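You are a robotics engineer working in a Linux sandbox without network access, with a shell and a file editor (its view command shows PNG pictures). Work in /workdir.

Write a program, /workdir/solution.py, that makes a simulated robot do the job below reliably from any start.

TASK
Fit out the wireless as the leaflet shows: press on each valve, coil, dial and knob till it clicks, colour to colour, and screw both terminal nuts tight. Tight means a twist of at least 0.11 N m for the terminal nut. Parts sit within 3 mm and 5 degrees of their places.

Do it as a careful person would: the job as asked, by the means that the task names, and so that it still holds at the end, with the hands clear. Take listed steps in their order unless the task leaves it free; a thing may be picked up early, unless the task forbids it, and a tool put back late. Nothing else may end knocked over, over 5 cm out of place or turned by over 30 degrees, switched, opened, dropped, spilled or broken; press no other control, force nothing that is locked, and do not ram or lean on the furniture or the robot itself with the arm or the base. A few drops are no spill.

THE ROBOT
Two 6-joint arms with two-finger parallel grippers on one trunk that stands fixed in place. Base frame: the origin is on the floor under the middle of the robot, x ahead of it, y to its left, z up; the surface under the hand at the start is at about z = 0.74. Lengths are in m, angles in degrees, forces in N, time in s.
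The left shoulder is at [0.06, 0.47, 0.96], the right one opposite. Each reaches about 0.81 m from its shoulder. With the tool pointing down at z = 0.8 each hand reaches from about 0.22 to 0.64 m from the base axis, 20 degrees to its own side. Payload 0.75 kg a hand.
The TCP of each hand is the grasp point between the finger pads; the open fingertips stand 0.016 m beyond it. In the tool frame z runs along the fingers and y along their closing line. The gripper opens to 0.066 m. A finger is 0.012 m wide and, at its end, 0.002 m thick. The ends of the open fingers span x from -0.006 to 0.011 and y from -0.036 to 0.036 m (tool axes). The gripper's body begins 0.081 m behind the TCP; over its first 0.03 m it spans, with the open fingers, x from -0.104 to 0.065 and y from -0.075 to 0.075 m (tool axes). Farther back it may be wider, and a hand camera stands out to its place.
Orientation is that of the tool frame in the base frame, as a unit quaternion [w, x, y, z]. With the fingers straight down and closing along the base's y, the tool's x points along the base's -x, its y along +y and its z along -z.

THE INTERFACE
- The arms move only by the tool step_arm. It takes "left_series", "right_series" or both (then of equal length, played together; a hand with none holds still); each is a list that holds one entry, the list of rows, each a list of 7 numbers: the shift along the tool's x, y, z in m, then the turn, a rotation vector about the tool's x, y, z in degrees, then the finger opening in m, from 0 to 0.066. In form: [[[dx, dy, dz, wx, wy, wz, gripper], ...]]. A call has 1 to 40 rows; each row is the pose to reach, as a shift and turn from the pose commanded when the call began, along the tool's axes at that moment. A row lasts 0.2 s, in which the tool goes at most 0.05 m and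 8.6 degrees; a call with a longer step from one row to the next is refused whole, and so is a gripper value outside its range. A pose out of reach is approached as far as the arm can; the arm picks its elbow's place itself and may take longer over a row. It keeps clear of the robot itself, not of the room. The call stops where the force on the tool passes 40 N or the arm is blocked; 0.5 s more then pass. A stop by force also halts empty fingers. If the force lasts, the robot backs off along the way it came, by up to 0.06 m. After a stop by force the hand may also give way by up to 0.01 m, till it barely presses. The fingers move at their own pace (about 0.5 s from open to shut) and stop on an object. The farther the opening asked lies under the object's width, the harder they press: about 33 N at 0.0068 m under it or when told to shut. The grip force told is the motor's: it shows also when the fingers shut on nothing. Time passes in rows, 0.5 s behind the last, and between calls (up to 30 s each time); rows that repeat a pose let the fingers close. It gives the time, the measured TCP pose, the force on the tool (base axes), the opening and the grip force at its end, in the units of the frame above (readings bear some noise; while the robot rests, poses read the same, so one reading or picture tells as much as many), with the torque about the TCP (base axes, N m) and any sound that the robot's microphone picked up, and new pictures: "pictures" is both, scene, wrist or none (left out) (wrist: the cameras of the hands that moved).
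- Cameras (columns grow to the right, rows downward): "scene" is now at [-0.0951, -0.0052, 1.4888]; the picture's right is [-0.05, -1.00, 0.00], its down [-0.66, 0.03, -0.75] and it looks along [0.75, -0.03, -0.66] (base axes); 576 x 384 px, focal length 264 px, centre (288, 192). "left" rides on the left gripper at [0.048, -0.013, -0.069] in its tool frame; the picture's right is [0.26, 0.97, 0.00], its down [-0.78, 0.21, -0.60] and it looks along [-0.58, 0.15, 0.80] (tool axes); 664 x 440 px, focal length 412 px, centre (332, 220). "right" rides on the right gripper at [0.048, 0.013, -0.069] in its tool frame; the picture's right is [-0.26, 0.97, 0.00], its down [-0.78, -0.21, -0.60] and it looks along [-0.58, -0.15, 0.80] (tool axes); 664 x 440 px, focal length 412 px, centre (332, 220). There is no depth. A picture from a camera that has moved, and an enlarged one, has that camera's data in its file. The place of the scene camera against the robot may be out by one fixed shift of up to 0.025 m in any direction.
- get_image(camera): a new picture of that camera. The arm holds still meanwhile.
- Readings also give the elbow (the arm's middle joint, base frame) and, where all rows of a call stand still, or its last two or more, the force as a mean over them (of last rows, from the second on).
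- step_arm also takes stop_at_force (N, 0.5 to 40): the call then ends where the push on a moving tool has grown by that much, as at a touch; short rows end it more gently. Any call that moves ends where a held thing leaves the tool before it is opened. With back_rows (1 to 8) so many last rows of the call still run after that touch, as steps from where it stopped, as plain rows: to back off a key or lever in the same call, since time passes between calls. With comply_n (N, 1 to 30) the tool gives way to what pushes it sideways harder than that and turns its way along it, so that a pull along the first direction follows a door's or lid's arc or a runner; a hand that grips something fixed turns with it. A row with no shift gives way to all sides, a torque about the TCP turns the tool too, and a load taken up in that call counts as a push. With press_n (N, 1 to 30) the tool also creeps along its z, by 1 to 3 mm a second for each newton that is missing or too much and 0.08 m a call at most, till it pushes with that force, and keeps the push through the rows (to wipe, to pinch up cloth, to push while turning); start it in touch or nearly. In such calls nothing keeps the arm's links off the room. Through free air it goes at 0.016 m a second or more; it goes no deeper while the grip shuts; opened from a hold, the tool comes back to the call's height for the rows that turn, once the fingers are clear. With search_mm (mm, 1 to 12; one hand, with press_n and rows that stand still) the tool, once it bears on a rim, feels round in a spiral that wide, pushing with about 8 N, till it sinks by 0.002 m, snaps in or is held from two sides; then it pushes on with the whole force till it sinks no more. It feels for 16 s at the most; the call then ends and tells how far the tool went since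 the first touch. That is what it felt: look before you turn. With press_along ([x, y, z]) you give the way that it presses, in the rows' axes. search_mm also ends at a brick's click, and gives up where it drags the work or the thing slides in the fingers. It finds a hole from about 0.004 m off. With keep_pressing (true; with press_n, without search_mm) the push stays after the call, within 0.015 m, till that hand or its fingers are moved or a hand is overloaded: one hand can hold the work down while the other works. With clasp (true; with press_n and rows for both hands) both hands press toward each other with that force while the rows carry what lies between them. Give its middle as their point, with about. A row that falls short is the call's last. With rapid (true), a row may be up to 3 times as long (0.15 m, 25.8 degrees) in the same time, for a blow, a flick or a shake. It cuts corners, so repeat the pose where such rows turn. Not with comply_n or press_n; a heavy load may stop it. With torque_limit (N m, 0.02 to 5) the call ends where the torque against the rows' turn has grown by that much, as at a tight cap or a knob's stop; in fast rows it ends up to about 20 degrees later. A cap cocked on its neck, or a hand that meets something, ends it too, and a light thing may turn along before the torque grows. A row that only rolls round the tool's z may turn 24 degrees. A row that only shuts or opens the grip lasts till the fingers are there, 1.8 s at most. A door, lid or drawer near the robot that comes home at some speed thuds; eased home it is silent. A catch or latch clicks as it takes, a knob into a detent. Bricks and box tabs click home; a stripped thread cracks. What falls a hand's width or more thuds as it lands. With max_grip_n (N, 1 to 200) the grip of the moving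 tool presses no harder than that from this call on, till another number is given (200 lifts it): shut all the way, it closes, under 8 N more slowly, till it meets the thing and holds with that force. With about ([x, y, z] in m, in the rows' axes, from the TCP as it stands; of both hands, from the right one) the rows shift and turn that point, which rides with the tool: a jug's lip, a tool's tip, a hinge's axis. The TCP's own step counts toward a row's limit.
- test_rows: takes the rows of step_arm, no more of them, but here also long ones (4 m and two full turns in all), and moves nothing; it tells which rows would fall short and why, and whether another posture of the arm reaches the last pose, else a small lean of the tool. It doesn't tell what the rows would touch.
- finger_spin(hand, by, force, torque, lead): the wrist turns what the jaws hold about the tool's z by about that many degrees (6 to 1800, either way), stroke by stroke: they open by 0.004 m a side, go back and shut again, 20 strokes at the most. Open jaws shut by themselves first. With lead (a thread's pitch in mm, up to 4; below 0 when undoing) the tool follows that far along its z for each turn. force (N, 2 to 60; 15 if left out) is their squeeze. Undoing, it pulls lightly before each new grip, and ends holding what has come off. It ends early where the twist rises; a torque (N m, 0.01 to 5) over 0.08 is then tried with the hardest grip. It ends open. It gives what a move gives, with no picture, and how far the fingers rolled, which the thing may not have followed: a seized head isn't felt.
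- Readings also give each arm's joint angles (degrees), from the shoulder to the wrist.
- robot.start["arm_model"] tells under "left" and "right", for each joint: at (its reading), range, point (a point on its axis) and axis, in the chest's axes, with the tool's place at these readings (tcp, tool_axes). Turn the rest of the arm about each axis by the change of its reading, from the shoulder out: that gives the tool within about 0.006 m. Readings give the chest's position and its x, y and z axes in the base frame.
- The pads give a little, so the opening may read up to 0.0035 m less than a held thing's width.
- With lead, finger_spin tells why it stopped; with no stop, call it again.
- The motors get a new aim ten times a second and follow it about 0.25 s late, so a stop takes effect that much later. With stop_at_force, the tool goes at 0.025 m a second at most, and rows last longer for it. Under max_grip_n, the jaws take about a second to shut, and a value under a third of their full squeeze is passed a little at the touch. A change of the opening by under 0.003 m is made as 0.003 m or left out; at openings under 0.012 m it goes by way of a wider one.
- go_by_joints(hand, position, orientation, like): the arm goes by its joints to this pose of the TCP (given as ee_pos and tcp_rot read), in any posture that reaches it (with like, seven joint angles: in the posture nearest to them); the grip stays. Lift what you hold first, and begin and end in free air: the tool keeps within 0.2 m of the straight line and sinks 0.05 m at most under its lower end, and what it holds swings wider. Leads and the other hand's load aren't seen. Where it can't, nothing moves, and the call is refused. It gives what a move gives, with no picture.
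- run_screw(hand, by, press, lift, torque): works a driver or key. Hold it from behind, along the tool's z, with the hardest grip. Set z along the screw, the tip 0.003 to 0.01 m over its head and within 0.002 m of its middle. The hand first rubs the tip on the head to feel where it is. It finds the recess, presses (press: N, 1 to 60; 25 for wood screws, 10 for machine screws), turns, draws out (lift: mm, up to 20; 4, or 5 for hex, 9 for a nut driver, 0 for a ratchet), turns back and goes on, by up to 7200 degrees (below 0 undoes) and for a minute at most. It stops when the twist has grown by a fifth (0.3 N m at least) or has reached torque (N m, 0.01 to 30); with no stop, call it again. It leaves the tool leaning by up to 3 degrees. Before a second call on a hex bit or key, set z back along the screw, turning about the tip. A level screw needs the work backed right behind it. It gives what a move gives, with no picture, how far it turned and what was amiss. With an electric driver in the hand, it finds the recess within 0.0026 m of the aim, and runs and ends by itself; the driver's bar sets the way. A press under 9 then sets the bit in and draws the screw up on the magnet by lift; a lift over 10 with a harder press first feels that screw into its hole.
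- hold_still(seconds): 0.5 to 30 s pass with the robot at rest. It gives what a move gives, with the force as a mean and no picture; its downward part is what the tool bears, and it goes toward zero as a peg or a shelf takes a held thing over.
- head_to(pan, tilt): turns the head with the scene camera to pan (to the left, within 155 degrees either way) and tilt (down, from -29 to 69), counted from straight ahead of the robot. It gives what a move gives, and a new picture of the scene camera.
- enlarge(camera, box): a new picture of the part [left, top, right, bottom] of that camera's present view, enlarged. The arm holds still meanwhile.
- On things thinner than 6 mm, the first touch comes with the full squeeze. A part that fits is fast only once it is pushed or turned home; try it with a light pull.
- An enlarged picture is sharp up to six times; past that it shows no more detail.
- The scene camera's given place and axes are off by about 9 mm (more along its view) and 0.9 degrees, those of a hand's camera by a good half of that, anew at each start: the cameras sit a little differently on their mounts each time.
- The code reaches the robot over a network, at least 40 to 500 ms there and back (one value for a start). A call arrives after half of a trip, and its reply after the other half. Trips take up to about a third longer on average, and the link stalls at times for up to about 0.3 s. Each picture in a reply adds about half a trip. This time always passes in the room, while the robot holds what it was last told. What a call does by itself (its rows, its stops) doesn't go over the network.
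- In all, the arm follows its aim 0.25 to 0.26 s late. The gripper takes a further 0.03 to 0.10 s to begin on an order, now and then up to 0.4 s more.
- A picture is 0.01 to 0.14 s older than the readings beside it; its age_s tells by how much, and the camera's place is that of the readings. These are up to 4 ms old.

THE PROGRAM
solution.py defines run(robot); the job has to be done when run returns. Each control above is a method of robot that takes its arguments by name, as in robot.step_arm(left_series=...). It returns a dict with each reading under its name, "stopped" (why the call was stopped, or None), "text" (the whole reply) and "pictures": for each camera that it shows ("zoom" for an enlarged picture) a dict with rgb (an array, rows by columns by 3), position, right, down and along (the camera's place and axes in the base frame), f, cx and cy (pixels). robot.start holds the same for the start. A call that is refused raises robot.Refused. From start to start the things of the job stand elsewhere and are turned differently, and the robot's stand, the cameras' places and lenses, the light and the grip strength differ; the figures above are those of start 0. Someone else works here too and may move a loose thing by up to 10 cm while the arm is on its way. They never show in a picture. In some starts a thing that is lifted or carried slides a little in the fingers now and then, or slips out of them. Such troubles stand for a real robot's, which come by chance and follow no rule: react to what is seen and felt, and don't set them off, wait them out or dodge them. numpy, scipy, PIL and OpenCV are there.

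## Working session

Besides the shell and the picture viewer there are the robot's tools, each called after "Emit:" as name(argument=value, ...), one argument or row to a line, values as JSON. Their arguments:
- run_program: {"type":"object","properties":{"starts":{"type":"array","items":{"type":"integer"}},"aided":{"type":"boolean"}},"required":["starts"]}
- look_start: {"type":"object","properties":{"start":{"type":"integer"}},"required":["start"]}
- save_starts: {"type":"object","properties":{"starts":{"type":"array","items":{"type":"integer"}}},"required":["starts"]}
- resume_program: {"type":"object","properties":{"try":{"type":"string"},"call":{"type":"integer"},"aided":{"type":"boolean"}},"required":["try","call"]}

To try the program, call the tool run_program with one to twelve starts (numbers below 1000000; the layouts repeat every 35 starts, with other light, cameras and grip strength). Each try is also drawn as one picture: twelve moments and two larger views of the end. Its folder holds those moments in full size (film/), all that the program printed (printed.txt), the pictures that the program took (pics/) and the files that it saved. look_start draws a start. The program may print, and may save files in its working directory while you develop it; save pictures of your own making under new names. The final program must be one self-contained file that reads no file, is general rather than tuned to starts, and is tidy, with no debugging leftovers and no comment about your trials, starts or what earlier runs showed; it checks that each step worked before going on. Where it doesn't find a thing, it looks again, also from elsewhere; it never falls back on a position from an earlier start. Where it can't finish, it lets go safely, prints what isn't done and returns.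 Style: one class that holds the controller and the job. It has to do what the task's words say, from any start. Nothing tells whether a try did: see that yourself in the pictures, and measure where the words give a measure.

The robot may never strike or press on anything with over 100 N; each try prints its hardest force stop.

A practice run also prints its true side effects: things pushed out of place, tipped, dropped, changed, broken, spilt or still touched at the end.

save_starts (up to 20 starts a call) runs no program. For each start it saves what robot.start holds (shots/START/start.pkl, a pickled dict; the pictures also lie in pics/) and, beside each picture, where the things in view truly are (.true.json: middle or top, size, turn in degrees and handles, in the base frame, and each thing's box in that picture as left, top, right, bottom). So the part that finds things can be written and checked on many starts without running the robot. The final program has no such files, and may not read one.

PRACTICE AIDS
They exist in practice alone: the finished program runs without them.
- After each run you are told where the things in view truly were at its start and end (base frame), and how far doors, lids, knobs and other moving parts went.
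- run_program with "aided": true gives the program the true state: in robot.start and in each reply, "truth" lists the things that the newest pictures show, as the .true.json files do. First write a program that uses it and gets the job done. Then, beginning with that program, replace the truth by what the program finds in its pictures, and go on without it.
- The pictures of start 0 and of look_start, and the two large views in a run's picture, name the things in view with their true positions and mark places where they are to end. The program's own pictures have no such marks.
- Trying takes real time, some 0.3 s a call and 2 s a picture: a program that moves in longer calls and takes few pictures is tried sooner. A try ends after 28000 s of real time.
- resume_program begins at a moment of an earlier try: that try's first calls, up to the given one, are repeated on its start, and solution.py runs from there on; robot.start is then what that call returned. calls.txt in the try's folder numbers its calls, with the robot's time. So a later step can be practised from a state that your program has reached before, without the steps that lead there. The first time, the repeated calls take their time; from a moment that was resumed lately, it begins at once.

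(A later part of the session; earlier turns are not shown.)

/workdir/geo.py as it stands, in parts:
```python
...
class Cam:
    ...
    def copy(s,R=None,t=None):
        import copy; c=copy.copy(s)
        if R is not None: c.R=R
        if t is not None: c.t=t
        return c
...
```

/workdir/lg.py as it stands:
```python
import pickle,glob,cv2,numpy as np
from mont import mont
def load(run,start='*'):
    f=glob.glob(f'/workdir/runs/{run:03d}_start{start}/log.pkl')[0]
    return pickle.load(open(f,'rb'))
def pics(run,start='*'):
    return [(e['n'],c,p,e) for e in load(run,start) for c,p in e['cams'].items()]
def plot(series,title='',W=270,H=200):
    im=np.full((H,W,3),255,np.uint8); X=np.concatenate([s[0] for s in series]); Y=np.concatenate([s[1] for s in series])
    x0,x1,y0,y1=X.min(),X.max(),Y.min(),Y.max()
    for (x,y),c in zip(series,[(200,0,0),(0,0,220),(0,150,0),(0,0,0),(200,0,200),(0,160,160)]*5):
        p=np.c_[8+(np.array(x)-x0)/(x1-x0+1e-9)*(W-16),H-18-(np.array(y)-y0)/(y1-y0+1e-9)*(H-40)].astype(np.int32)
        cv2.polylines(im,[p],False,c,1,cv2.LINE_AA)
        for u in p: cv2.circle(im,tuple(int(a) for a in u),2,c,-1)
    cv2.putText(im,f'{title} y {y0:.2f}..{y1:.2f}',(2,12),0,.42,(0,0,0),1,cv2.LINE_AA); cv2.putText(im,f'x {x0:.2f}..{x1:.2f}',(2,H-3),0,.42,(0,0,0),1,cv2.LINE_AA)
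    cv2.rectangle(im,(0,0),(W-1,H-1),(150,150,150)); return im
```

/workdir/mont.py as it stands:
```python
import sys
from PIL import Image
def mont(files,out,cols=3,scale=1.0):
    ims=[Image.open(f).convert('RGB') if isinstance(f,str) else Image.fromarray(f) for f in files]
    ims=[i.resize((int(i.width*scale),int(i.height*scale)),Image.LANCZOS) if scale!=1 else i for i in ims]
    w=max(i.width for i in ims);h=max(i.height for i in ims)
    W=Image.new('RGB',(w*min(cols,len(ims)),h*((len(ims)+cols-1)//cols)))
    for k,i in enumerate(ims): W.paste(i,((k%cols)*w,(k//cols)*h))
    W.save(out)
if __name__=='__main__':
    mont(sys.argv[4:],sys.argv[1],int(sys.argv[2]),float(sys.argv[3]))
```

View /workdir/v/a.png

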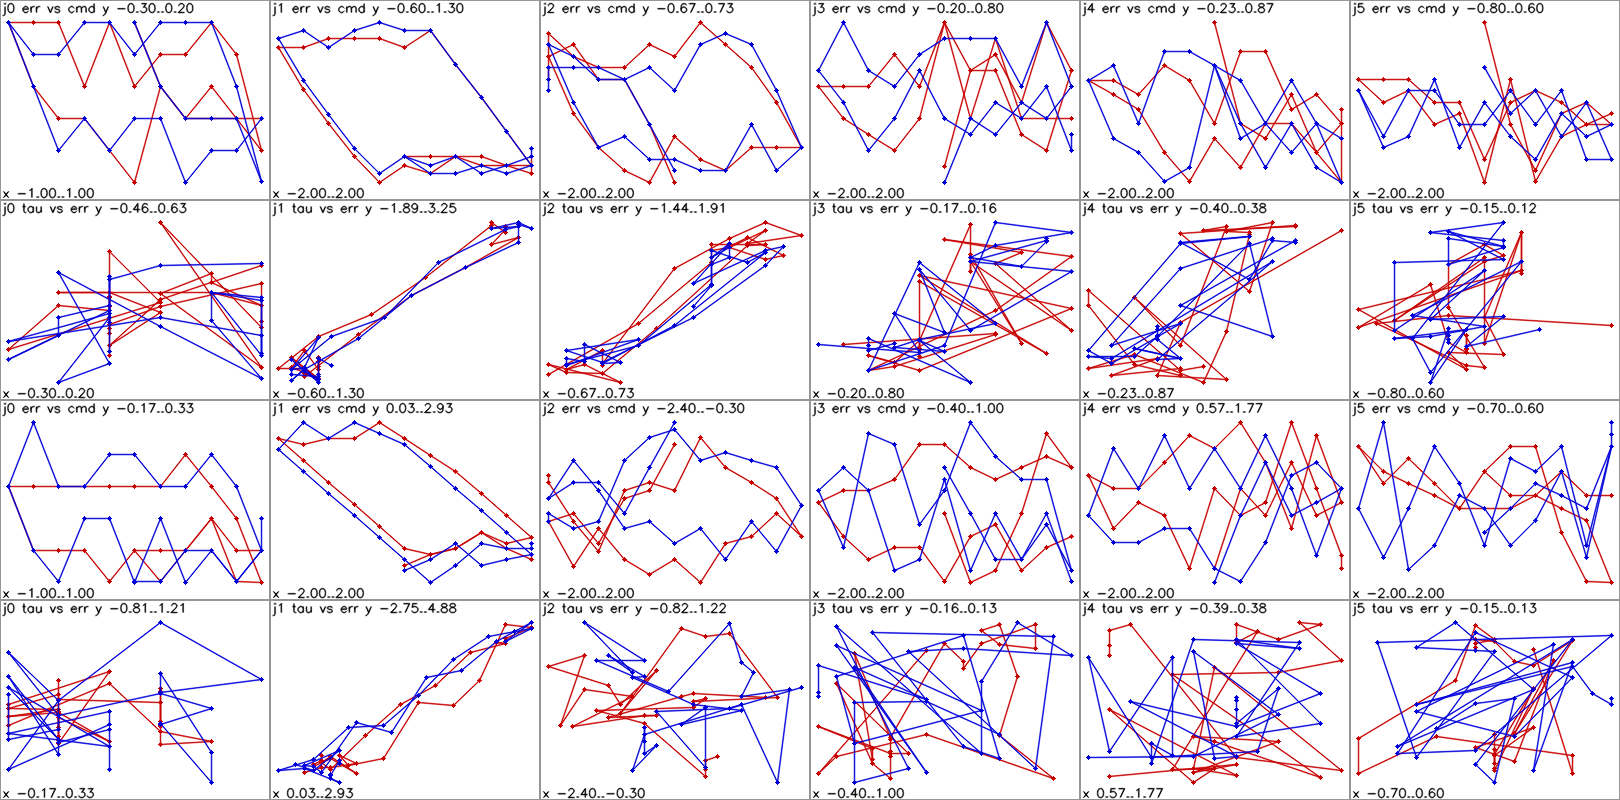

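```bash
cd /workdir
cat > core.py <<'E'
import numpy as np
import cv2
from scipy.spatial.transform import Rotation

TABLE = 0.74
UP = np.array([0.0, 0.0, 1.0])
SHOULDER = {"left": np.array([0.06, 0.47, 0.96]), "right": np.array([0.06, -0.47, 0.96])}
UPPER_ARM = np.array([0.05955, 0.0, 0.3])
FOREARM, HAND = 0.3, 0.19974
STIFFNESS = np.degrees([2.5, 2.9, 2.9, 0.6, 0.65, 0.2])


def turn(axis, angle):
    c, s = np.cos(angle), np.sin(angle)
    i, j = (axis + 1) % 3, (axis + 2) % 3
    R = np.eye(3)
    R[i, i] = R[j, j] = c
    R[j, i], R[i, j] = s, -s
    return R


def exp(v):
    return cv2.Rodrigues(np.asarray(v, float))[0]


def log(R):
    return Rotation.from_matrix(R).as_rotvec()


def tool_axes(heading, lean):
    """Tool frame that points down, leaning by lean towards heading, with the camera below."""
    return turn(2, heading) @ turn(1, np.pi - lean)


def forward(hand, q):
    """TCP position, tool axes and the 6 x 6 Jacobian at joint angles q."""
    p, R, axes, points = SHOULDER[hand], np.eye(3), [], []
    links = (None, UPPER_ARM, FOREARM * UP, None, None, HAND * UP)
    for axis, angle, link in zip((2, 1, 1, 2, 1, 2), q, links):
        R = R @ turn(axis, angle)
        axes.append(R[:, axis])
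        points.append(p)
        if link is not None:
            p = p + R @ link
    return p, R, np.r_[np.cross(axes, p - np.array(points)).T, np.transpose(axes)]


def inverse(hand, p, R):
    """Joint angles for a tool pose, elbow up and wrist not flipped."""
    w = p - HAND * R[:, 2] - SHOULDER[hand]
    a, b, crook = np.linalg.norm(UPPER_ARM), FOREARM, np.arctan2(UPPER_ARM[0], UPPER_ARM[2])
    bend = np.arccos(np.clip((w @ w - a * a - b * b) / (2 * a * b), -1, 1))
    waist = np.arctan2(w[1], w[0])
    raised = np.arctan2(np.hypot(w[0], w[1]), w[2]) - np.arctan2(b * np.sin(bend), a + b * np.cos(bend))
    M = (turn(2, waist) @ turn(1, raised + bend)).T @ R
    return np.array([waist, raised - crook, bend + crook, np.arctan2(M[1, 2], M[0, 2]),
                     np.arccos(np.clip(M[2, 2], -1, 1)), np.arctan2(M[2, 1], -M[2, 0])])


def bearing(hand, p):
    return np.arctan2(p[1] - SHOULDER[hand][1], p[0] - SHOULDER[hand][0])


class Core:
    def __init__(self, robot):
        self.robot = robot
        self.reply = robot.start
        self.offset = {h: np.zeros(6) for h in SHOULDER}
        self.play = {h: np.zeros(6) for h in SHOULDER}
        self.aim = {h: self.joints(h) for h in SHOULDER}
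        self.lead = {h: np.zeros(6) for h in SHOULDER}
        self.opening = {h: 0.066 for h in SHOULDER}

    def call(self, name, **args):
        reply = getattr(self.robot, name)(**args)
        if "left_ee_pos" in reply:
            self.reply = reply
        return reply

    def joints(self, hand):
        w, x, y, z = self.reply[hand + "_tcp_rot"]
        return inverse(hand, np.array(self.reply[hand + "_ee_pos"]), Rotation.from_quat([x, y, z, w]).as_matrix())

    def pose(self, hand):
        return forward(hand, self.joints(hand) + self.offset[hand] + self.play[hand])[:2]

    def band(self, hand, q):
        reach = np.linalg.norm((forward(hand, q)[0] - SHOULDER[hand])[:2])
        return np.radians([0.12, 0.3 + 1.05 * reach, 0.45, 0.15, 0.2, 0.12])

    def send(self, hand, aims, **options):
        """Play a list of joint aims as rows."""
        p0, R0, _ = forward(hand, self.aim[hand])
        rows = []
        for q in aims:
            p, R, _ = forward(hand, q)
            rows.append([*map(float, R0.T @ (p - p0)), *map(float, np.degrees(log(R0.T @ R))), self.opening[hand]])
        before, aimed = self.joints(hand), self.aim[hand]
        reply = self.call("step_arm", **{hand + "_series": [rows]}, **options)
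        self.aim[hand] = aims[-1]
        self.lead[hand] = self.lead[hand] + (aims[-1] - aimed) - (self.joints(hand) - before)
        return reply

    def move(self, hand, *poses, opening=None, step=0.03, rest=0, **options):
        if opening is not None:
            self.opening[hand] = float(opening)
        q0 = self.joints(hand)
        p0, R0 = self.pose(hand)
        path = []
        for p, R in poses:
            w = log(R @ R0.T)
            n = int(max(1, np.ceil(np.linalg.norm(p - p0) / step), np.ceil(np.linalg.norm(w) / (3.5 * step))))
            path += [inverse(hand, p0 + (p - p0) * k / n, exp(w * k / n) @ R0) - self.offset[hand] - self.play[hand]
                     for k in range(1, n + 1)]
            p0, R0 = p, R
        base = self.aim[hand] - q0 - self.lead[hand]
        aims, last, lead = [], q0, self.lead[hand]
        for q in path:
            band = self.band(hand, q)
            lead = np.clip(np.clip(lead, -band, band) + (q - last) * band / np.radians(0.06), -band, band)
            aims.append(q + base + lead)
            last = q
        aims += [aims[-1]] * rest
        for k in range(0, len(aims), 40):
            reply = self.send(hand, aims[k:k + 40], **options)
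            if reply["stopped"]:
                break
        band = self.band(hand, self.joints(hand))
        self.lead[hand] = np.clip(self.lead[hand], -band, band)
        return reply
E
cat > xp.py <<'E'
import pickle,time
from core import *
np.set_printoptions(precision=2,suppress=True,linewidth=200)
D=np.radians
class X(Core):
    def __init__(s,robot):
        s.log=[]; s.n=0
        super().__init__(robot)
        s.T={}; s.seetruth(robot.start)
    def seetruth(s,r):
        if r.get('truth'): s.truth=r['truth']
    def thing(s,name,near=None):
        c=[t for t in s.truth if t['name']==name]
        if near is not None: c.sort(key=lambda t:np.linalg.norm(np.array(t['centre'])[:2]-np.array(near)[:2]))
        return c[0] if c else None
    def call(s,name,**k):
        r=super().call(name,**k); s.n+=1; s.seetruth(r)
        e={a:b for a,b in r.items() if a!='pictures'}; e['n']=s.n; e['name']=name; e['args']=k
        e['cams']=dict(r.get('pictures') or {}); e['aim']=dict(s.aim); e['pose']={h:s.pose(h) for h in SHOULDER}; s.log.append(e)
        return r
    def save(s): pickle.dump(s.log,open('log.pkl','wb'))
    def show(s,h,tag='',ref=None):
        L=s.reply; p,R=s.pose(h)
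        print(s.n,tag,'t',L['t'],*(('p',np.round(p*1000,1)) if ref is None else ('err',np.round((p-ref[0])*1000,1),np.degrees(log(R@ref[1].T)).round(1))),'F',L[h+'_ft_force'],'g',L[h+'_gripper_width'],L[h+'_finger_force'],L['stopped'] or '',*[l for l in L['text'].split('\n') if not l.startswith(('t:','left_','right_','left joints','right joints','chest','head','pictures'))])
E
cat > solution.py <<'E'
import sys; sys.path.insert(0,'/workdir')
from xp import *
def run(robot):
    x=X(robot); h='right'; rng=np.random.default_rng(0)
    for P,t in (([0.53,-0.12,0.9],10),([0.6,-0.05,0.9],35),([0.66,0.0,0.92],60)):
        P=np.array(P); R=tool_axes(bearing(h,P),D(t))
        x.move(h,(P+[0,0,0.03],R),(P,R)); x.show(h,'arrive',(P,R))
        for k in range(3): x.move(h,(P,R)); x.show(h,' again',(P,R))
        for k in range(5):
            P=P+np.r_[rng.normal(0,0.0012,2),-0.002]
            x.move(h,(P,R)); x.show(h,'step',(P,R))
            x.move(h,(P,R)); x.show(h,' again',(P,R))
        x.call('hold_still',seconds=2); x.show(h,'hold',(P,R))
        for k in range(3):
            P=P-[0,0,0.005]; x.move(h,(P,R),step=0.002); x.show(h,'down',(P,R))
    x.save()
E
```

```text
(no output)
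```

Emit:
run_program(
  starts=[10],
)

```text
start 10: the program ran to its end; ended at 62 s after 54 calls; force stops 0; side effects: none; picture: runs/009_start10/film.png
truly, at the start (base frame, m): valve wireless middle [0.593, -0.027, 0.776], turned -86.0 degrees; red valve middle [0.554, -0.4, 0.784], turned -103.0 degrees; yellow valve middle [0.675, -0.288, 0.784], turned -107.0 degrees; green valve middle [0.585, -0.273, 0.784], turned -67.0 degrees; blue valve middle [0.623, -0.354, 0.784], turned -113.0 degrees; orange coil middle [0.654, 0.221, 0.777], turned -83.0 degrees; purple coil middle [0.721, 0.328, 0.77], turned -85.0 degrees; large brown dial middle [0.535, 0.239, 0.752], turned -75.0 degrees; large brown dial middle [0.47, 0.341, 0.752], turned -116.0 degrees; small cream knob middle [0.434, -0.194, 0.749], turned -104.0 degrees; small cream knob middle [0.499, -0.263, 0.749], turned -80.0 degrees; small cream knob middle [0.484, -0.439, 0.749], turned -89.0 degrees; small cream knob middle [0.465, 0.26, 0.749], turned -56.0 degrees; terminal nut middle [0.386, 0.185, 0.748], turned -65.0 degrees; terminal nut middle [0.568, 0.385, 0.748], turned -101.0 degrees
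truly, at the end (base frame, m): valve wireless middle [0.593, -0.027, 0.776], turned -86.0 degrees; red valve middle [0.554, -0.4, 0.784], turned -103.0 degrees; yellow valve middle [0.675, -0.288, 0.784], turned -107.0 degrees; green valve middle [0.585, -0.273, 0.784], turned -67.0 degrees; blue valve middle [0.623, -0.354, 0.784], turned -113.0 degrees; orange coil middle [0.654, 0.221, 0.777], turned -83.0 degrees; purple coil middle [0.721, 0.328, 0.77], turned -85.0 degrees; large brown dial middle [0.535, 0.239, 0.752], turned -75.0 degrees; large brown dial middle [0.47, 0.341, 0.752], turned -116.0 degrees; small cream knob middle [0.434, -0.194, 0.749], turned -104.0 degrees; small cream knob middle [0.499, -0.263, 0.749], turned -80.0 degrees; small cream knob middle [0.484, -0.439, 0.749], turned -89.0 degrees; small cream knob middle [0.465, 0.26, 0.749], turned -56.0 degrees; terminal nut middle [0.386, 0.185, 0.748], turned -65.0 degrees; terminal nut middle [0.568, 0.385, 0.748], turned -101.0 degrees; leaflet middle [0.848, -0.006, 0.873], turned -86.0 degrees
rr [ 0.2 -0.7  0.1] [-0.1 -0.4  0. ] F [21.9, 17.8, -2.0] g 0.066 0.1 
27 step t 30.5 err [-0.1 -1.2 -0.7] [-0.2 -0.   0. ] F [23.3, 18.1, -1.9] g 0.066 0.2 
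28  again t 31.4 err [-1.3  1.7 -0.2] [0.6 0.2 0.5] F [1.3, 1.3, 2.5] g 0.066 0.1 
29 step t 32.5 err [-0.9 -2.7 -6.1] [-0.6  0.2 -0.1] F [-9.0, -8.1, -0.5] g 0.066 0.1 
30  again t 33.4 err [-0.6 -0.8 -0.7] [-0.3  0.2 -0. ] F [-12.6, -9.4, -2.9] g 0.066 0.0 
31 step t 34.2 err [-0.2 -0.1  0.8] [ 0.2  0.1 -0.1] F [-11.9, -10.3, 1.4] g 0.066 0.0 
32  again t 35.2 err [ 0.1  0.3 -2. ] [-0.2  0.  -0.1] F [-11.3, -10.1, 0.6] g 0.066 0.1 
33 hold t 37.9 err [ 0.2  0.5 -2.1] [-0.1 -0.1 -0.1] F [-5.5, -4.3, 1.6] g 0.066 0.1 
34 down t 39.0 err [-0.9  0.2 -1.8] [-0.3  0.2 -0. ] F [0.6, 0.7, 4.1] g 0.066 0.0 
35 down t 40.1 err [-0.3  0.4 -1.1] [-0.2  0.1 -0. ] F [2.8, 2.4, 5.1] g 0.066 0.0 
36 down t 41.2 err [-0.3 -1.2 -3.5] [ 0.3  0.4 -0.1] F [3.3, 2.4, 3.9] g 0.066 0.0 
37 arrive t 43.3 err [ 1.3 -1.6 -5.6] [-0.6  0.   0. ] F [3.1, 1.9, 5.3] g 0.066 0.0 
38  again t 44.2 err [ 0.6 -1.1 -7.9] [-0.4  0.4 -0.3] F [17.5, 12.9, -5.1] g 0.066 0.1 
39  again t 45.1 err [-1.2  0.4  0.9] [0.2 0.1 0.2] F [23.8, 19.3, -4.0] g 0.066 0.1 
40  again t 46.0 err [-0.4 -0.4  1.4] [ 0.1 -0.   0.1] F [-7.6, -5.7, 3.0] g 0.066 0.1 
41 step t 47.0 err [ 0.1 -1.  -2.3] [-0.1  0.1  0. ] F [-19.8, -16.6, 1.7] g 0.066 0.0 
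42  again t 47.9 err [0.5 0.7 1.2] [ 0.2 -0.1  0. ] F [-21.8, -18.1, 0.6] g 0.066 0.0 
43 step t 48.8 err [0.1 0.6 1.3] [-0.1 -0.1 -0. ] F [27.8, 21.9, -4.0] g 0.066 0.1 
44  again t 49.7 err [-0.5  1.   1.9] [-0.1 -0.1  0.2] F [20.3, 18.0, -2.5] g 0.066 0.1 
45 step t 50.6 err [0.9 0.5 2.3] [ 0.7 -0.3 -0.1] F [-6.5, -4.0, 3.3] g 0.066 0.0 
46  again t 51.6 err [ 0.8 -0.8 -3.2] [-0.2  0.2 -0.2] F [-21.0, -17.7, 0.8] g 0.066 0.2 
47 step t 52.8 err [-0.5  0.  -2.1] [-0.3  0.1  0.2] F [26.3, 20.8, -3.3] g 0.066 0.1 
48  again t 54.0 err [-0.1  0.5  0.8] [0.1 0.1 0. ] F [3.8, 2.8, -6.6] g 0.066 0.0 
49 step t 54.9 err [ 1.6 -0.5  3.4] [ 0.2 -0.3 -0.3] F [25.4, 19.2, -3.0] g 0.066 0.1 
50  again t 55.7 err [ 0.2 -0.3 -0.3] [-0.  -0.4  0. ] F [25.1, 20.7, -4.1] g 0.066 0.1 
51 hold t 58.4 err [ 0.  -0.2  0.2] [ 0.2 -0.4 -0.1] F [21.6, 18.1, -3.5] g 0.066 0.1 
52 down t 59.7 err [-0.8  0.2 -4. ] [-0.4  0.2  0.3] F [-20.6, -17.0, 0.8] g 0.066 0.0 
53 down t 60.9 err [-1.6 -0.6 -6.8] [-0.2  0.5  0. ] F [-13.7, -11.7, 2.3] g 0.066 0.1 
54 down t 62.0 err [-0.4  0.1 -2.1] [-0.1  0.   0.1] F [-9.7, -8.0, 3.1] g 0.066 0.1
```

```bash
cd /workdir; cut -c1-75 $(ls -d runs/* | tail -1)/printed.txt
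```

```text
1 arrive t 2.6 err [-0.5 -1.2 -5.5] [-0.1  0.7 -0.3] F [1.9, 1.3, 5.5] g 0.
2  again t 3.5 err [ 0.2  0.7 -3.6] [-0.   0.3 -0. ] F [-0.9, -1.0, -5.4] g
3  again t 4.4 err [ 0.8  0.4 -1.6] [-0.1  0.1  0.1] F [18.2, 13.6, -0.5] g
4  again t 5.3 err [-0.5  0.9 -0.1] [-0.  -0.1  0.2] F [17.0, 11.9, -0.8] g
5 step t 6.2 err [-0.9  0.6  0.9] [-0.1  0.1  0.1] F [13.4, 11.2, 1.6] g 0.
6  again t 7.1 err [-1.  -0.8 -2.1] [-0.   0.3 -0.2] F [0.8, 1.2, 1.0] g 0.
7 step t 8.1 err [0.4 0.7 0.1] [ 0.3 -0.  -0. ] F [-16.2, -11.3, -1.8] g 0.
8  again t 9.0 err [0.7 0.4 0.2] [ 0.1 -0.1  0.2] F [-8.7, -7.1, -0.7] g 0.
9 step t 9.9 err [ 0.5 -1.7 -1. ] [-0.3 -0.   0.2] F [15.3, 9.9, 1.1] g 0.0
10  again t 10.8 err [1.  0.3 1.1] [ 0.1 -0.1 -0.3] F [-2.2, -2.0, -5.7] g 
11 step t 11.7 err [0.4 1.  1. ] [ 0.1 -0.2 -0.1] F [-17.1, -13.4, -2.2] g 
12  again t 12.7 err [-1.3 -0.  -3.4] [-0.1  0.2 -0.1] F [-6.4, -5.9, -0.4]
13 step t 13.6 err [-2.4  0.1 -1.5] [-0.3  0.4  0. ] F [20.3, 16.1, -0.9] g
14  again t 14.5 err [ 0.5 -1.3  0.8] [-0.  -0.  -0.1] F [-3.1, -2.6, -4.6]
15 hold t 17.1 err [ 0.8 -1.3  1.6] [ 0.1 -0.2 -0.1] F [-2.2, -0.9, -4.3] g
16 down t 18.6 err [-0.4 -0.9  0.2] [-0.2  0.  -0.1] F [3.6, 2.0, 5.1] g 0.
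17 down t 19.9 err [-0.5 -0.4 -1.5] [-0.1  0.2  0.1] F [2.0, 1.9, 4.6] g 0.
18 down t 21.0 err [-0.8 -0.5 -0.8] [-0.1  0.2  0.1] F [3.1, 0.8, 5.1] g 0.
19 arrive t 23.2 err [-0.5 -1.7 -3.1] [-0.3  0.4 -0.1] F [0.5, 0.0, 5.3] g 
20  again t 24.1 err [-0.7 -0.8 -4. ] [-0.2  0.5  0. ] F [-6.2, -4.2, -3.5]
21  again t 25.0 err [1.6 1.1 1.7] [ 0.3 -0.2  0.1] F [14.8, 12.5, -3.3] g 
22  again t 25.9 err [0.7 0.5 1.6] [ 0.  -0.2 -0.1] F [10.9, 8.6, -3.9] g 0
23 step t 26.8 err [-1.2  1.1 -1.6] [-0.2 -0.  -0.1] F [23.4, 18.1, -2.0] g
24  again t 27.7 err [-1.4  2.   1.4] [0.1 0.1 0. ] F [-0.8, -0.2, -5.6] g 
25 step t 28.7 err [ 0.2 -0.2 -0.3] [-0.2  0.1 -0. ] F [23.6, 18.3, -1.1] g
26  again t 29.6 err [ 0.2 -0.7  0.1] [-0.1 -0.4  0. ] F [21.9, 17.8, -2.0]
27 step t 30.5 err [-0.1 -1.2 -0.7] [-0.2 -0.   0. ] F [23.3, 18.1, -1.9] g
28  again t 31.4 err [-1.3  1.7 -0.2] [0.6 0.2 0.5] F [1.3, 1.3, 2.5] g 0.0
29 step t 32.5 err [-0.9 -2.7 -6.1] [-0.6  0.2 -0.1] F [-9.0, -8.1, -0.5] g
30  again t 33.4 err [-0.6 -0.8 -0.7] [-0.3  0.2 -0. ] F [-12.6, -9.4, -2.9
31 step t 34.2 err [-0.2 -0.1  0.8] [ 0.2  0.1 -0.1] F [-11.9, -10.3, 1.4] 
32  again t 35.2 err [ 0.1  0.3 -2. ] [-0.2  0.  -0.1] F [-11.3, -10.1, 0.6
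33 hold t 37.9 err [ 0.2  0.5 -2.1] [-0.1 -0.1 -0.1] F [-5.5, -4.3, 1.6] g 
34 down t 39.0 err [-0.9  0.2 -1.8] [-0.3  0.2 -0. ] F [0.6, 0.7, 4.1] g 0.
35 down t 40.1 err [-0.3  0.4 -1.1] [-0.2  0.1 -0. ] F [2.8, 2.4, 5.1] g 0.
36 down t 41.2 err [-0.3 -1.2 -3.5] [ 0.3  0.4 -0.1] F [3.3, 2.4, 3.9] g 0.
37 arrive t 43.3 err [ 1.3 -1.6 -5.6] [-0.6  0.   0. ] F [3.1, 1.9, 5.3] g 
38  again t 44.2 err [ 0.6 -1.1 -7.9] [-0.4  0.4 -0.3] F [17.5, 12.9, -5.1]
39  again t 45.1 err [-1.2  0.4  0.9] [0.2 0.1 0.2] F [23.8, 19.3, -4.0] g 
40  again t 46.0 err [-0.4 -0.4  1.4] [ 0.1 -0.   0.1] F [-7.6, -5.7, 3.0] 
41 step t 47.0 err [ 0.1 -1.  -2.3] [-0.1  0.1  0. ] F [-19.8, -16.6, 1.7] 
42  again t 47.9 err [0.5 0.7 1.2] [ 0.2 -0.1  0. ] F [-21.8, -18.1, 0.6] g
43 step t 48.8 err [0.1 0.6 1.3] [-0.1 -0.1 -0. ] F [27.8, 21.9, -4.0] g 0.
44  again t 49.7 err [-0.5  1.   1.9] [-0.1 -0.1  0.2] F [20.3, 18.0, -2.5]
45 step t 50.6 err [0.9 0.5 2.3] [ 0.7 -0.3 -0.1] F [-6.5, -4.0, 3.3] g 0.0
46  again t 51.6 err [ 0.8 -0.8 -3.2] [-0.2  0.2 -0.2] F [-21.0, -17.7, 0.8
47 step t 52.8 err [-0.5  0.  -2.1] [-0.3  0.1  0.2] F [26.3, 20.8, -3.3] g
48  again t 54.0 err [-0.1  0.5  0.8] [0.1 0.1 0. ] F [3.8, 2.8, -6.6] g 0.
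49 step t 54.9 err [ 1.6 -0.5  3.4] [ 0.2 -0.3 -0.3] F [25.4, 19.2, -3.0] g
50  again t 55.7 err [ 0.2 -0.3 -0.3] [-0.  -0.4  0. ] F [25.1, 20.7, -4.1]
51 hold t 58.4 err [ 0.  -0.2  0.2] [ 0.2 -0.4 -0.1] F [21.6, 18.1, -3.5] g
52 down t 59.7 err [-0.8  0.2 -4. ] [-0.4  0.2  0.3] F [-20.6, -17.0, 0.8] 
53 down t 60.9 err [-1.6 -0.6 -6.8] [-0.2  0.5  0. ] F [-13.7, -11.7, 2.3] 
54 down t 62.0 err [-0.4  0.1 -2.1] [-0.1  0.   0.1] F [-9.7, -8.0, 3.1] g 
```

```bash
cd /workdir; cat > solution.py <<'E'
import sys; sys.path.insert(0,'/workdir')
from xp import *
def run(robot):
    x=X(robot); h='right'
    P=np.array([0.56,-0.08,0.9]); R=tool_axes(bearing(h,P),D(30))
    x.move(h,(P,R)); x.call('hold_still',seconds=3)
    def pr(tag):
        q=x.joints(h); p,R,J=forward(h,q); w=p-HAND*R[:,2]
        tau=J.T@np.r_[x.reply[h+'_ft_force'],x.reply[h+'_wrist_torque']+np.cross(w-p,x.reply[h+'_ft_force'])]
        print(tag,np.degrees(x.aim[h]-a0),np.degrees(q-q0),np.round((p-p0)*1000,1),tau)
    q0=x.joints(h); a0=x.aim[h].copy(); p0=forward(h,q0)[0]
    for k in range(3): x.send(h,[x.aim[h]]); pr('zero')
    for j,s,n,rep in ((0,0.04,12,1),(4,0.1,10,1),(0,-0.04,10,4),(1,0.1,8,1)):
        for k in range(n):
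            x.send(h,[x.aim[h]+np.eye(6)[j]*D(s)]*rep); pr(f'j{j}')
    x.save()
E
```

```text
(no output)
```

Emit:
run_program(
  starts=[10],
)

```text
start 10: the program ran to its end; ended at 51 s after 45 calls; force stops 0; side effects: none; picture: runs/010_start10/film.png
truly, at the start (base frame, m): valve wireless middle [0.593, -0.027, 0.776], turned -86.0 degrees; red valve middle [0.554, -0.4, 0.784], turned -103.0 degrees; yellow valve middle [0.675, -0.288, 0.784], turned -107.0 degrees; green valve middle [0.585, -0.273, 0.784], turned -67.0 degrees; blue valve middle [0.623, -0.354, 0.784], turned -113.0 degrees; orange coil middle [0.654, 0.221, 0.777], turned -83.0 degrees; purple coil middle [0.721, 0.328, 0.77], turned -85.0 degrees; large brown dial middle [0.535, 0.239, 0.752], turned -75.0 degrees; large brown dial middle [0.47, 0.341, 0.752], turned -116.0 degrees; small cream knob middle [0.434, -0.194, 0.749], turned -104.0 degrees; small cream knob middle [0.499, -0.263, 0.749], turned -80.0 degrees; small cream knob middle [0.484, -0.439, 0.749], turned -89.0 degrees; small cream knob middle [0.465, 0.26, 0.749], turned -56.0 degrees; terminal nut middle [0.386, 0.185, 0.748], turned -65.0 degrees; terminal nut middle [0.568, 0.385, 0.748], turned -101.0 degrees
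truly, at the end (base frame, m): valve wireless middle [0.593, -0.027, 0.776], turned -86.0 degrees; red valve middle [0.554, -0.4, 0.784], turned -103.0 degrees; yellow valve middle [0.675, -0.288, 0.784], turned -107.0 degrees; green valve middle [0.585, -0.273, 0.784], turned -67.0 degrees; blue valve middle [0.623, -0.354, 0.784], turned -113.0 degrees; orange coil middle [0.654, 0.221, 0.777], turned -83.0 degrees; purple coil middle [0.721, 0.328, 0.77], turned -85.0 degrees; large brown dial middle [0.535, 0.239, 0.752], turned -75.0 degrees; large brown dial middle [0.47, 0.341, 0.752], turned -116.0 degrees; small cream knob middle [0.434, -0.194, 0.749], turned -104.0 degrees; small cream knob middle [0.499, -0.263, 0.749], turned -80.0 degrees; small cream knob middle [0.484, -0.439, 0.749], turned -89.0 degrees; small cream knob middle [0.465, 0.26, 0.749], turned -56.0 degrees; terminal nut middle [0.386, 0.185, 0.748], turned -65.0 degrees; terminal nut middle [0.568, 0.385, 0.748], turned -101.0 degrees; leaflet middle [0.848, -0.006, 0.873], turned -86.0 degrees
-0.34  0.66  0.51 -0.81] [-2.2  2.1 -1.9] [-0.45 -0.86  0.31 -0.11 -0.17 -0.09]
j4 [0.48 0.   0.   0.   1.   0.  ] [ 0.12  0.36 -0.49  0.7   0.73 -0.79] [-2.3  2.1 -1.9] [-0.26 -1.08  0.09 -0.07 -0.16 -0.06]
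j0 [0.44 0.   0.   0.   1.   0.  ] [ 0.08  0.32 -0.35  0.88  0.57 -0.96] [-2.4  2.1 -2.1] [ 0.5  -0.98 -0.6  -0.08  0.07 -0.03]
j0 [0.4 0.  0.  0.  1.  0. ] [ 0.14  0.35 -0.33  0.69  0.59 -0.77] [-2.6  2.1 -2.6] [-0.01 -0.58 -0.08  0.07 -0.13  0.02]
j0 [0.36 0.   0.   0.   1.   0.  ] [ 0.14  0.34 -0.28  0.68  0.54 -0.76] [-2.7  2.1 -2.8] [-0.19 -1.47 -0.51  0.07 -0.16  0.05]
j0 [0.32 0.   0.   0.   1.   0.  ] [ 0.14  0.34 -0.28  0.68  0.54 -0.76] [-2.7  2.1 -2.8] [-0.2  -1.46  0.32  0.07 -0.23  0.06]
j0 [0.28 0.   0.   0.   1.   0.  ] [ 0.13  0.41 -0.43  0.74  0.72 -0.8 ] [-2.7  2.1 -2.9] [ 0.35 -0.68  0.25  0.   -0.29  0.01]
j0 [0.24 0.   0.   0.   1.   0.  ] [ 0.13  0.42 -0.42  0.74  0.71 -0.8 ] [-2.7  2.1 -3. ] [ 0.01 -0.92 -0.06  0.02 -0.26  0.  ]
j0 [0.2 0.  0.  0.  1.  0. ] [ 0.06  0.43 -0.46  0.79  0.74 -0.9 ] [-2.2  1.6 -2.9] [ 0.05 -0.34  0.66 -0.06 -0.3  -0.06]
j0 [0.16 0.   0.   0.   1.   0.  ] [ 0.06  0.44 -0.45  0.79  0.71 -0.9 ] [-2.2  1.6 -3.1] [ 0.37 -0.93 -0.21 -0.06 -0.19 -0.01]
j0 [0.12 0.   0.   0.   1.   0.  ] [ 0.05  0.43 -0.42  0.8   0.7  -0.91] [-2.2  1.5 -3.1] [-0.   -1.27  0.88 -0.08 -0.33 -0.04]
j0 [0.08 0.   0.   0.   1.   0.  ] [ 0.01  0.5  -0.54  0.5   0.94 -0.54] [-1.7  0.4 -3.4] [-0.02 -1.26  0.6   0.08 -0.37  0.03]
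j1 [0.08 0.1  0.   0.   1.   0.  ] [ 0.01  0.5  -0.54  0.5   0.94 -0.54] [-1.7  0.4 -3.4] [-0.05 -1.26  0.45  0.08 -0.06  0.07]
j1 [0.08 0.2  0.   0.   1.   0.  ] [ 0.    0.51 -0.58  0.5   0.96 -0.54] [-1.6  0.4 -3.4] [ 0.05 -0.83  0.17  0.08 -0.05  0.05]
j1 [0.08 0.3  0.   0.   1.   0.  ] [-0.01  0.51 -0.53  0.51  0.91 -0.56] [-1.6  0.3 -3.6] [ 0.2  -1.88 -0.71  0.05  0.18  0.05]
j1 [0.08 0.4  0.   0.   1.   0.  ] [-0.01  0.66 -0.47  0.69  1.15 -0.62] [-2.8 -0.1 -6. ] [-0.2  -2.53  0.86 -0.09 -0.33 -0.04]
j1 [0.08 0.5  0.   0.   1.   0.  ] [-0.02  0.67 -0.5   0.7   1.17 -0.63] [-2.7 -0.1 -6. ] [ 0.28 -2.2   0.13 -0.12  0.09 -0.08]
j1 [0.08 0.6  0.   0.   1.   0.  ] [-0.02  0.7  -0.46  0.7   1.1  -0.63] [-2.7 -0.1 -6.5] [ 0.02 -2.01 -0.02 -0.06  0.32 -0.01]
j1 [0.08 0.7  0.   0.   1.   0.  ] [ 0.01  0.81 -0.55  0.63  0.97 -0.56] [-2.3  0.4 -6.9] [-0.1  -1.88 -0.28 -0.09  0.34 -0.04]
j1 [0.08 0.8  0.   0.   1.   0.  ] [-0.03  0.84 -0.3   0.71  0.8  -0.65] [-2.6 -0.2 -8.6] [ 0.52 -2.2  -0.1  -0.11  0.34 -0.07]
```

```bash
cd /workdir; head -28 $(ls -d runs/* | tail -1)/printed.txt | sed 's/  */ /g'
```

```text
zero [0. 0. 0. 0. 0. 0.] [ 0. 0.04 -0.05 -0. 0.01 0. ] [ 0.1 0.1 -0.1] [-0.49 -1.96 0.01 -0.04 0.22 -0.01]
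zero [0. 0. 0. 0. 0. 0.] [ 0. 0.04 -0.05 -0. 0.01 0. ] [ 0.1 0.1 -0.1] [ 0.03 -1.93 0.07 -0.08 0.23 -0.06]
zero [0. 0. 0. 0. 0. 0.] [ 0. 0.04 -0.04 -0. -0. 0. ] [ 0.1 0.1 -0.2] [-0.03 -1.44 0.28 -0.08 0.24 -0.06]
j0 [0.04 0. 0. 0. 0. 0. ] [-0.06 0.15 -0.24 0.69 0.1 -0.9 ] [-0.2 1.2 -0.2] [ 0.24 -1.49 1.17 -0.1 -0.11 -0.08]
j0 [0.08 0. 0. 0. 0. 0. ] [-0.09 0.14 -0.14 1.02 -0.09 -1.12] [-0.4 1.7 -0.4] [ 0.38 -1.73 1.18 -0.07 -0.17 -0.03]
j0 [0.12 0. 0. 0. 0. 0. ] [-0.04 0.18 -0.27 0.79 0.04 -0.81] [-0.3 1.7 -0.3] [ 0.02 -1.71 0.67 0. -0.07 -0.02]
j0 [0.16 0. 0. 0. 0. 0. ] [-0.06 0.15 -0.21 0.8 0.02 -0.83] [-0.3 1.5 -0.3] [ 0.27 -1.54 0.6 -0.03 -0.05 -0.05]
j0 [0.2 0. 0. 0. 0. 0. ] [-0.06 0.17 -0.25 0.8 0.03 -0.84] [-0.2 1.5 -0.3] [ 0.55 -0.97 0.94 -0.04 -0.04 -0.04]
j0 [0.24 0. 0. 0. 0. 0. ] [-0.06 0.18 -0.24 0.8 0.02 -0.84] [-0.2 1.5 -0.4] [ 0.04 -1.79 0.1 0.04 0.23 0.03]
j0 [0.28 0. 0. 0. 0. 0. ] [-0.06 0.2 -0.26 0.8 0.02 -0.83] [-0.2 1.6 -0.5] [-0.37 -1.21 0.5 0.03 -0. 0.03]
j0 [0.32 0. 0. 0. 0. 0. ] [-0.06 0.2 -0.26 0.8 0.02 -0.83] [-0.2 1.6 -0.5] [-0.25 -1.43 0.36 0.01 -0.03 -0. ]
j0 [0.36 0. 0. 0. 0. 0. ] [-0.04 0.17 -0.16 0.74 -0.15 -0.79] [-0.1 1.7 -0.5] [-0.01 -1.21 0.44 0.01 -0.01 0. ]
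j0 [0.4 0. 0. 0. 0. 0. ] [ 0.04 0.2 -0.22 0.88 -0.05 -0.78] [-0.9 2.6 -0.6] [-0.09 -0.91 0.2 0.11 0.06 0.08]
j0 [0.44 0. 0. 0. 0. 0. ] [ 0.04 0.22 -0.24 0.87 -0.06 -0.77] [-0.9 2.7 -0.7] [ 0.2 -1.47 -0.09 0.08 0.09 0.05]
j0 [0.48 0. 0. 0. 0. 0. ] [ 0.04 0.23 -0.23 0.87 -0.07 -0.77] [-0.9 2.7 -0.8] [-0.46 -0.98 0.04 0.1 0.09 0.06]
j4 [0.48 0. 0. 0. 0.1 0. ] [ 0.04 0.23 -0.23 0.87 -0.07 -0.77] [-0.9 2.7 -0.8] [-0.02 -1.06 0.07 0.09 0.07 0.07]
j4 [0.48 0. 0. 0. 0.2 0. ] [ 0.07 0.22 -0.19 0.8 -0.08 -0.97] [-1.1 2.7 -1. ] [-0.6 -1.65 0.06 0.07 -0.33 0.05]
j4 [0.48 0. 0. 0. 0.3 0. ] [ 0.08 0.24 -0.21 0.79 -0.08 -0.96] [-1.1 2.8 -1.1] [-0.3 -1.43 0.28 0.1 -0.27 0.05]
j4 [0.48 0. 0. 0. 0.4 0. ] [ 0.09 0.22 -0.17 0.79 -0.1 -0.95] [-1.2 2.8 -1.1] [-0.18 -1.33 0.24 0.11 -0.33 0.07]
j4 [0.48 0. 0. 0. 0.5 0. ] [ 0.08 0.19 -0.11 0.79 -0.12 -0.95] [-1.3 2.7 -1.1] [ 0.02 -0.59 0.56 0.09 -0.31 0.06]
j4 [0.48 0. 0. 0. 0.6 0. ] [ 0.1 0.26 -0.29 0.67 0.5 -0.83] [-2.2 1.9 -1.8] [-0.1 -1.68 0.66 -0.11 -0.35 -0.06]
j4 [0.48 0. 0. 0. 0.7 0. ] [ 0.11 0.28 -0.32 0.67 0.51 -0.82] [-2.2 2. -1.8] [-0.34 -1.29 0.76 -0.08 -0.32 -0.06]
j4 [0.48 0. 0. 0. 0.8 0. ] [ 0.11 0.28 -0.32 0.67 0.51 -0.82] [-2.2 2. -1.8] [-0.16 -1.1 0.64 -0.07 -0.31 -0.04]
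j4 [0.48 0. 0. 0. 0.9 0. ] [ 0.12 0.3 -0.34 0.66 0.51 -0.81] [-2.2 2.1 -1.9] [-0.45 -0.86 0.31 -0.11 -0.17 -0.09]
j4 [0.48 0. 0. 0. 1. 0. ] [ 0.12 0.36 -0.49 0.7 0.73 -0.79] [-2.3 2.1 -1.9] [-0.26 -1.08 0.09 -0.07 -0.16 -0.06]
j0 [0.44 0. 0. 0. 1. 0. ] [ 0.08 0.32 -0.35 0.88 0.57 -0.96] [-2.4 2.1 -2.1] [ 0.5 -0.98 -0.6 -0.08 0.07 -0.03]
j0 [0.4 0. 0. 0. 1. 0. ] [ 0.14 0.35 -0.33 0.69 0.59 -0.77] [-2.6 2.1 -2.6] [-0.01 -0.58 -0.08 0.07 -0.13 0.02]
j0 [0.36 0. 0. 0. 1. 0. ] [ 0.14 0.34 -0.28 0.68 0.54 -0.76] [-2.7 2.1 -2.8] [-0.19 -1.47 -0.51 0.07 -0.16 0.05]
```

```bash
cd /workdir
cat >> xp.py <<'E'
    def known10(s):
        s.offset={'right':D([-0.65,-0.1,0.13,1.88,-0.42,3.32]),'left':D([1.2,-0.73,1.57,-3.35,-1.22,0.89])}
    def zoomat(s,h,P,w):
        from geo import Cam
        p,R=s.pose(h); t,M=MOUNT10[h]
        c=Cam(dict(position=p+R@t,right=R@M[:,0],down=R@M[:,1],along=R@M[:,2],f=411.7,cx=332,cy=220)); u,v=c.px(P)
        u=np.clip(u,w,664-w); v=np.clip(v,w*440/664,440-w*440/664)
        return s.call('enlarge',camera=h,box=[int(u-w),int(v-w*440/664),int(u+w),int(v+w*440/664)])
MOUNT10={'left':(np.array([48-4.42,-12.52-5.29,-69.43+2.68])/1000,np.array([[0.2554, -0.776, -0.5767], [0.9668, 0.2051, 0.1522], [0.0002, -0.5964, 0.8027]])@exp(D([-0.34,0.16,0.22]))),
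 'right':(np.array([47.81+5.74,13.25-3.29,-69.08+3.57])/1000,np.array([[-0.2562, -0.7757, -0.5767], [0.9666, -0.2059, -0.1525], [-0.0005, -0.5966, 0.8026]])@exp(D([-0.3,0.02,0.09])))}
E
cat > solution.py <<'E'
import sys; sys.path.insert(0,'/workdir')
from xp import *
def run(robot):
    x=X(robot); x.known10(); T=robot.start['truth']
    C=np.array([0.593,-0.027,0.74]); RC=turn(2,D(-86)); ch=lambda a,b,c:C+RC@np.array([a,b,c])/1000
    def view(h,P,tilt,back,up,w,da=0):
        P=np.array(P); az=bearing(h,P)+D(da); R=tool_axes(az,D(tilt)); p=P-back*np.array([np.cos(az),np.sin(az),0])+up*UP
        p0,R0=x.pose(h); hi=max(p[2]+0.05,0.87)
        x.move(h,(np.r_[p0[:2],max(hi,p0[2])],R0),(np.r_[p[:2],hi],R),(p+0.01*UP,R)); x.move(h,(p,R),step=0.005,rest=2,pictures='wrist'); x.zoomat(h,P,w); x.log[-1]['at']=P; x.log[-1]['hand']=h
    x.move('left',(np.array([0.35,0.35,1.0]),tool_axes(0,0.2)))
    h='right'
    x.move(h,(np.array([0.35,-0.3,0.9]),tool_axes(0.5,0.1)))
    for g in (0.05,0.036,0.02,0.0,0.066): x.move(h,x.pose(h),opening=g,rest=3,pictures='wrist')
    view(h,[0.434,-0.194,0.749],40,0.03,0.02,110)
    view(h,[0.434,-0.194,0.749],5,0.0,0.04,110)
    view(h,[0.554,-0.4,0.784],45,0.10,0.02,200)
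    view(h,[0.554,-0.4,0.784],15,0.05,0.07,200)
    view(h,ch(60,-60,62),40,0.04,0.025,80)
    view(h,ch(135,-60,62),10,0.02,0.04,80)
    view(h,ch(23,10,60),38,0.02,0.03,70)
    view(h,ch(-35,62,60),38,0.03,0.035,110)
    view(h,ch(139,62,60),5,0.0,0.05,110)
    x.move(h,(np.array([0.45,-0.2,0.95]),tool_axes(0.5,0.3)),(np.array([0.35,-0.35,1.0]),tool_axes(0.5,0.2)))
    h='left'
    x.move(h,(np.array([0.35,0.3,0.9]),tool_axes(-0.5,0.1)))
    for g in (0.05,0.036,0.02,0.0,0.066): x.move(h,x.pose(h),opening=g,rest=3,pictures='wrist')
    view(h,[0.386,0.185,0.748],40,0.03,0.02,110)
    view(h,[0.386,0.185,0.748],5,0.0,0.04,110)
    view(h,[0.47,0.341,0.752],40,0.05,0.02,150)
    view(h,[0.47,0.341,0.752],5,0.01,0.05,150)
    view(h,[0.654,0.221,0.777],40,0.06,0.035,200,25)
    view(h,[0.654,0.221,0.777],25,0.06,0.06,200,-40)
    view(h,[0.721,0.328,0.77],40,0.06,0.03,170,-25)
    view(h,ch(-148,62,58),35,0.03,0.03,110,-15)
    view(h,ch(-128,-48,60),40,0.03,0.03,70)
    x.save()
E
cat > rr.sh <<'E'
ls -d /workdir/runs/* | tail -${1:-1}
E
```

```text
(no output)
```

Emit:
run_program(
  starts=[10],
)

```text
start 10: the program crashed; ended at 0 s after 0 calls; force stops 0; side effects: none; picture: runs/011_start10/film.png
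truly, at the start (base frame, m): valve wireless middle [0.593, -0.027, 0.776], turned -86.0 degrees; red valve middle [0.554, -0.4, 0.784], turned -103.0 degrees; yellow valve middle [0.675, -0.288, 0.784], turned -107.0 degrees; green valve middle [0.585, -0.273, 0.784], turned -67.0 degrees; blue valve middle [0.623, -0.354, 0.784], turned -113.0 degrees; orange coil middle [0.654, 0.221, 0.777], turned -83.0 degrees; purple coil middle [0.721, 0.328, 0.77], turned -85.0 degrees; large brown dial middle [0.535, 0.239, 0.752], turned -75.0 degrees; large brown dial middle [0.47, 0.341, 0.752], turned -116.0 degrees; small cream knob middle [0.434, -0.194, 0.749], turned -104.0 degrees; small cream knob middle [0.499, -0.263, 0.749], turned -80.0 degrees; small cream knob middle [0.484, -0.439, 0.749], turned -89.0 degrees; small cream knob middle [0.465, 0.26, 0.749], turned -56.0 degrees; terminal nut middle [0.386, 0.185, 0.748], turned -65.0 degrees; terminal nut middle [0.568, 0.385, 0.748], turned -101.0 degrees
truly, at the end (base frame, m): valve wireless middle [0.593, -0.027, 0.776], turned -86.0 degrees; red valve middle [0.554, -0.4, 0.784], turned -103.0 degrees; yellow valve middle [0.675, -0.288, 0.784], turned -107.0 degrees; green valve middle [0.585, -0.273, 0.784], turned -67.0 degrees; blue valve middle [0.623, -0.354, 0.784], turned -113.0 degrees; orange coil middle [0.654, 0.221, 0.777], turned -83.0 degrees; purple coil middle [0.721, 0.328, 0.77], turned -85.0 degrees; large brown dial middle [0.535, 0.239, 0.752], turned -75.0 degrees; large brown dial middle [0.47, 0.341, 0.752], turned -116.0 degrees; small cream knob middle [0.434, -0.194, 0.749], turned -104.0 degrees; small cream knob middle [0.499, -0.263, 0.749], turned -80.0 degrees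; small cream knob middle [0.484, -0.439, 0.749], turned -89.0 degrees; small cream knob middle [0.465, 0.26, 0.749], turned -56.0 degrees; terminal nut middle [0.386, 0.185, 0.748], turned -65.0 degrees; terminal nut middle [0.568, 0.385, 0.748], turned -101.0 degrees
Traceback (most recent call last):
  File "solution.py", line 4, in run
    x=X(robot); x.known10(); T=robot.start['truth']
                               ~~~~~~~~~~~^^^^^^^^^
KeyError: 'truth'
```

```bash
cd /workdir; python3 -c "
from lg import *
P=pics(11); Z=[(n,p) for n,c,p,e in P if c=='zoom']; print([n for n,p in Z])
mont([p['rgb'][::-1,::-1][:,82:582] for n,p in Z],'v/a.png',6,0.62)
"
```

```text
Traceback (most recent call last):
  File "<string>", line 3, in <module>
    P=pics(11); Z=[(n,p) for n,c,p,e in P if c=='zoom']; print([n for n,p in Z])
  File "/workdir/lg.py", line 7, in pics
    return [(e['n'],c,p,e) for e in load(run,start) for c,p in e['cams'].items()]
                                    ~~~~^^^^^^^^^^^
  File "/workdir/lg.py", line 4, in load
    f=glob.glob(f'/workdir/runs/{run:03d}_start{start}/log.pkl')[0]
      ~~~~~~~~~~~~~~~~~~~~~~~~~~~~~~~~~~~~~~~~~~~~~~~~~~~~~~~~~~^^^
IndexError: list index out of range
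```

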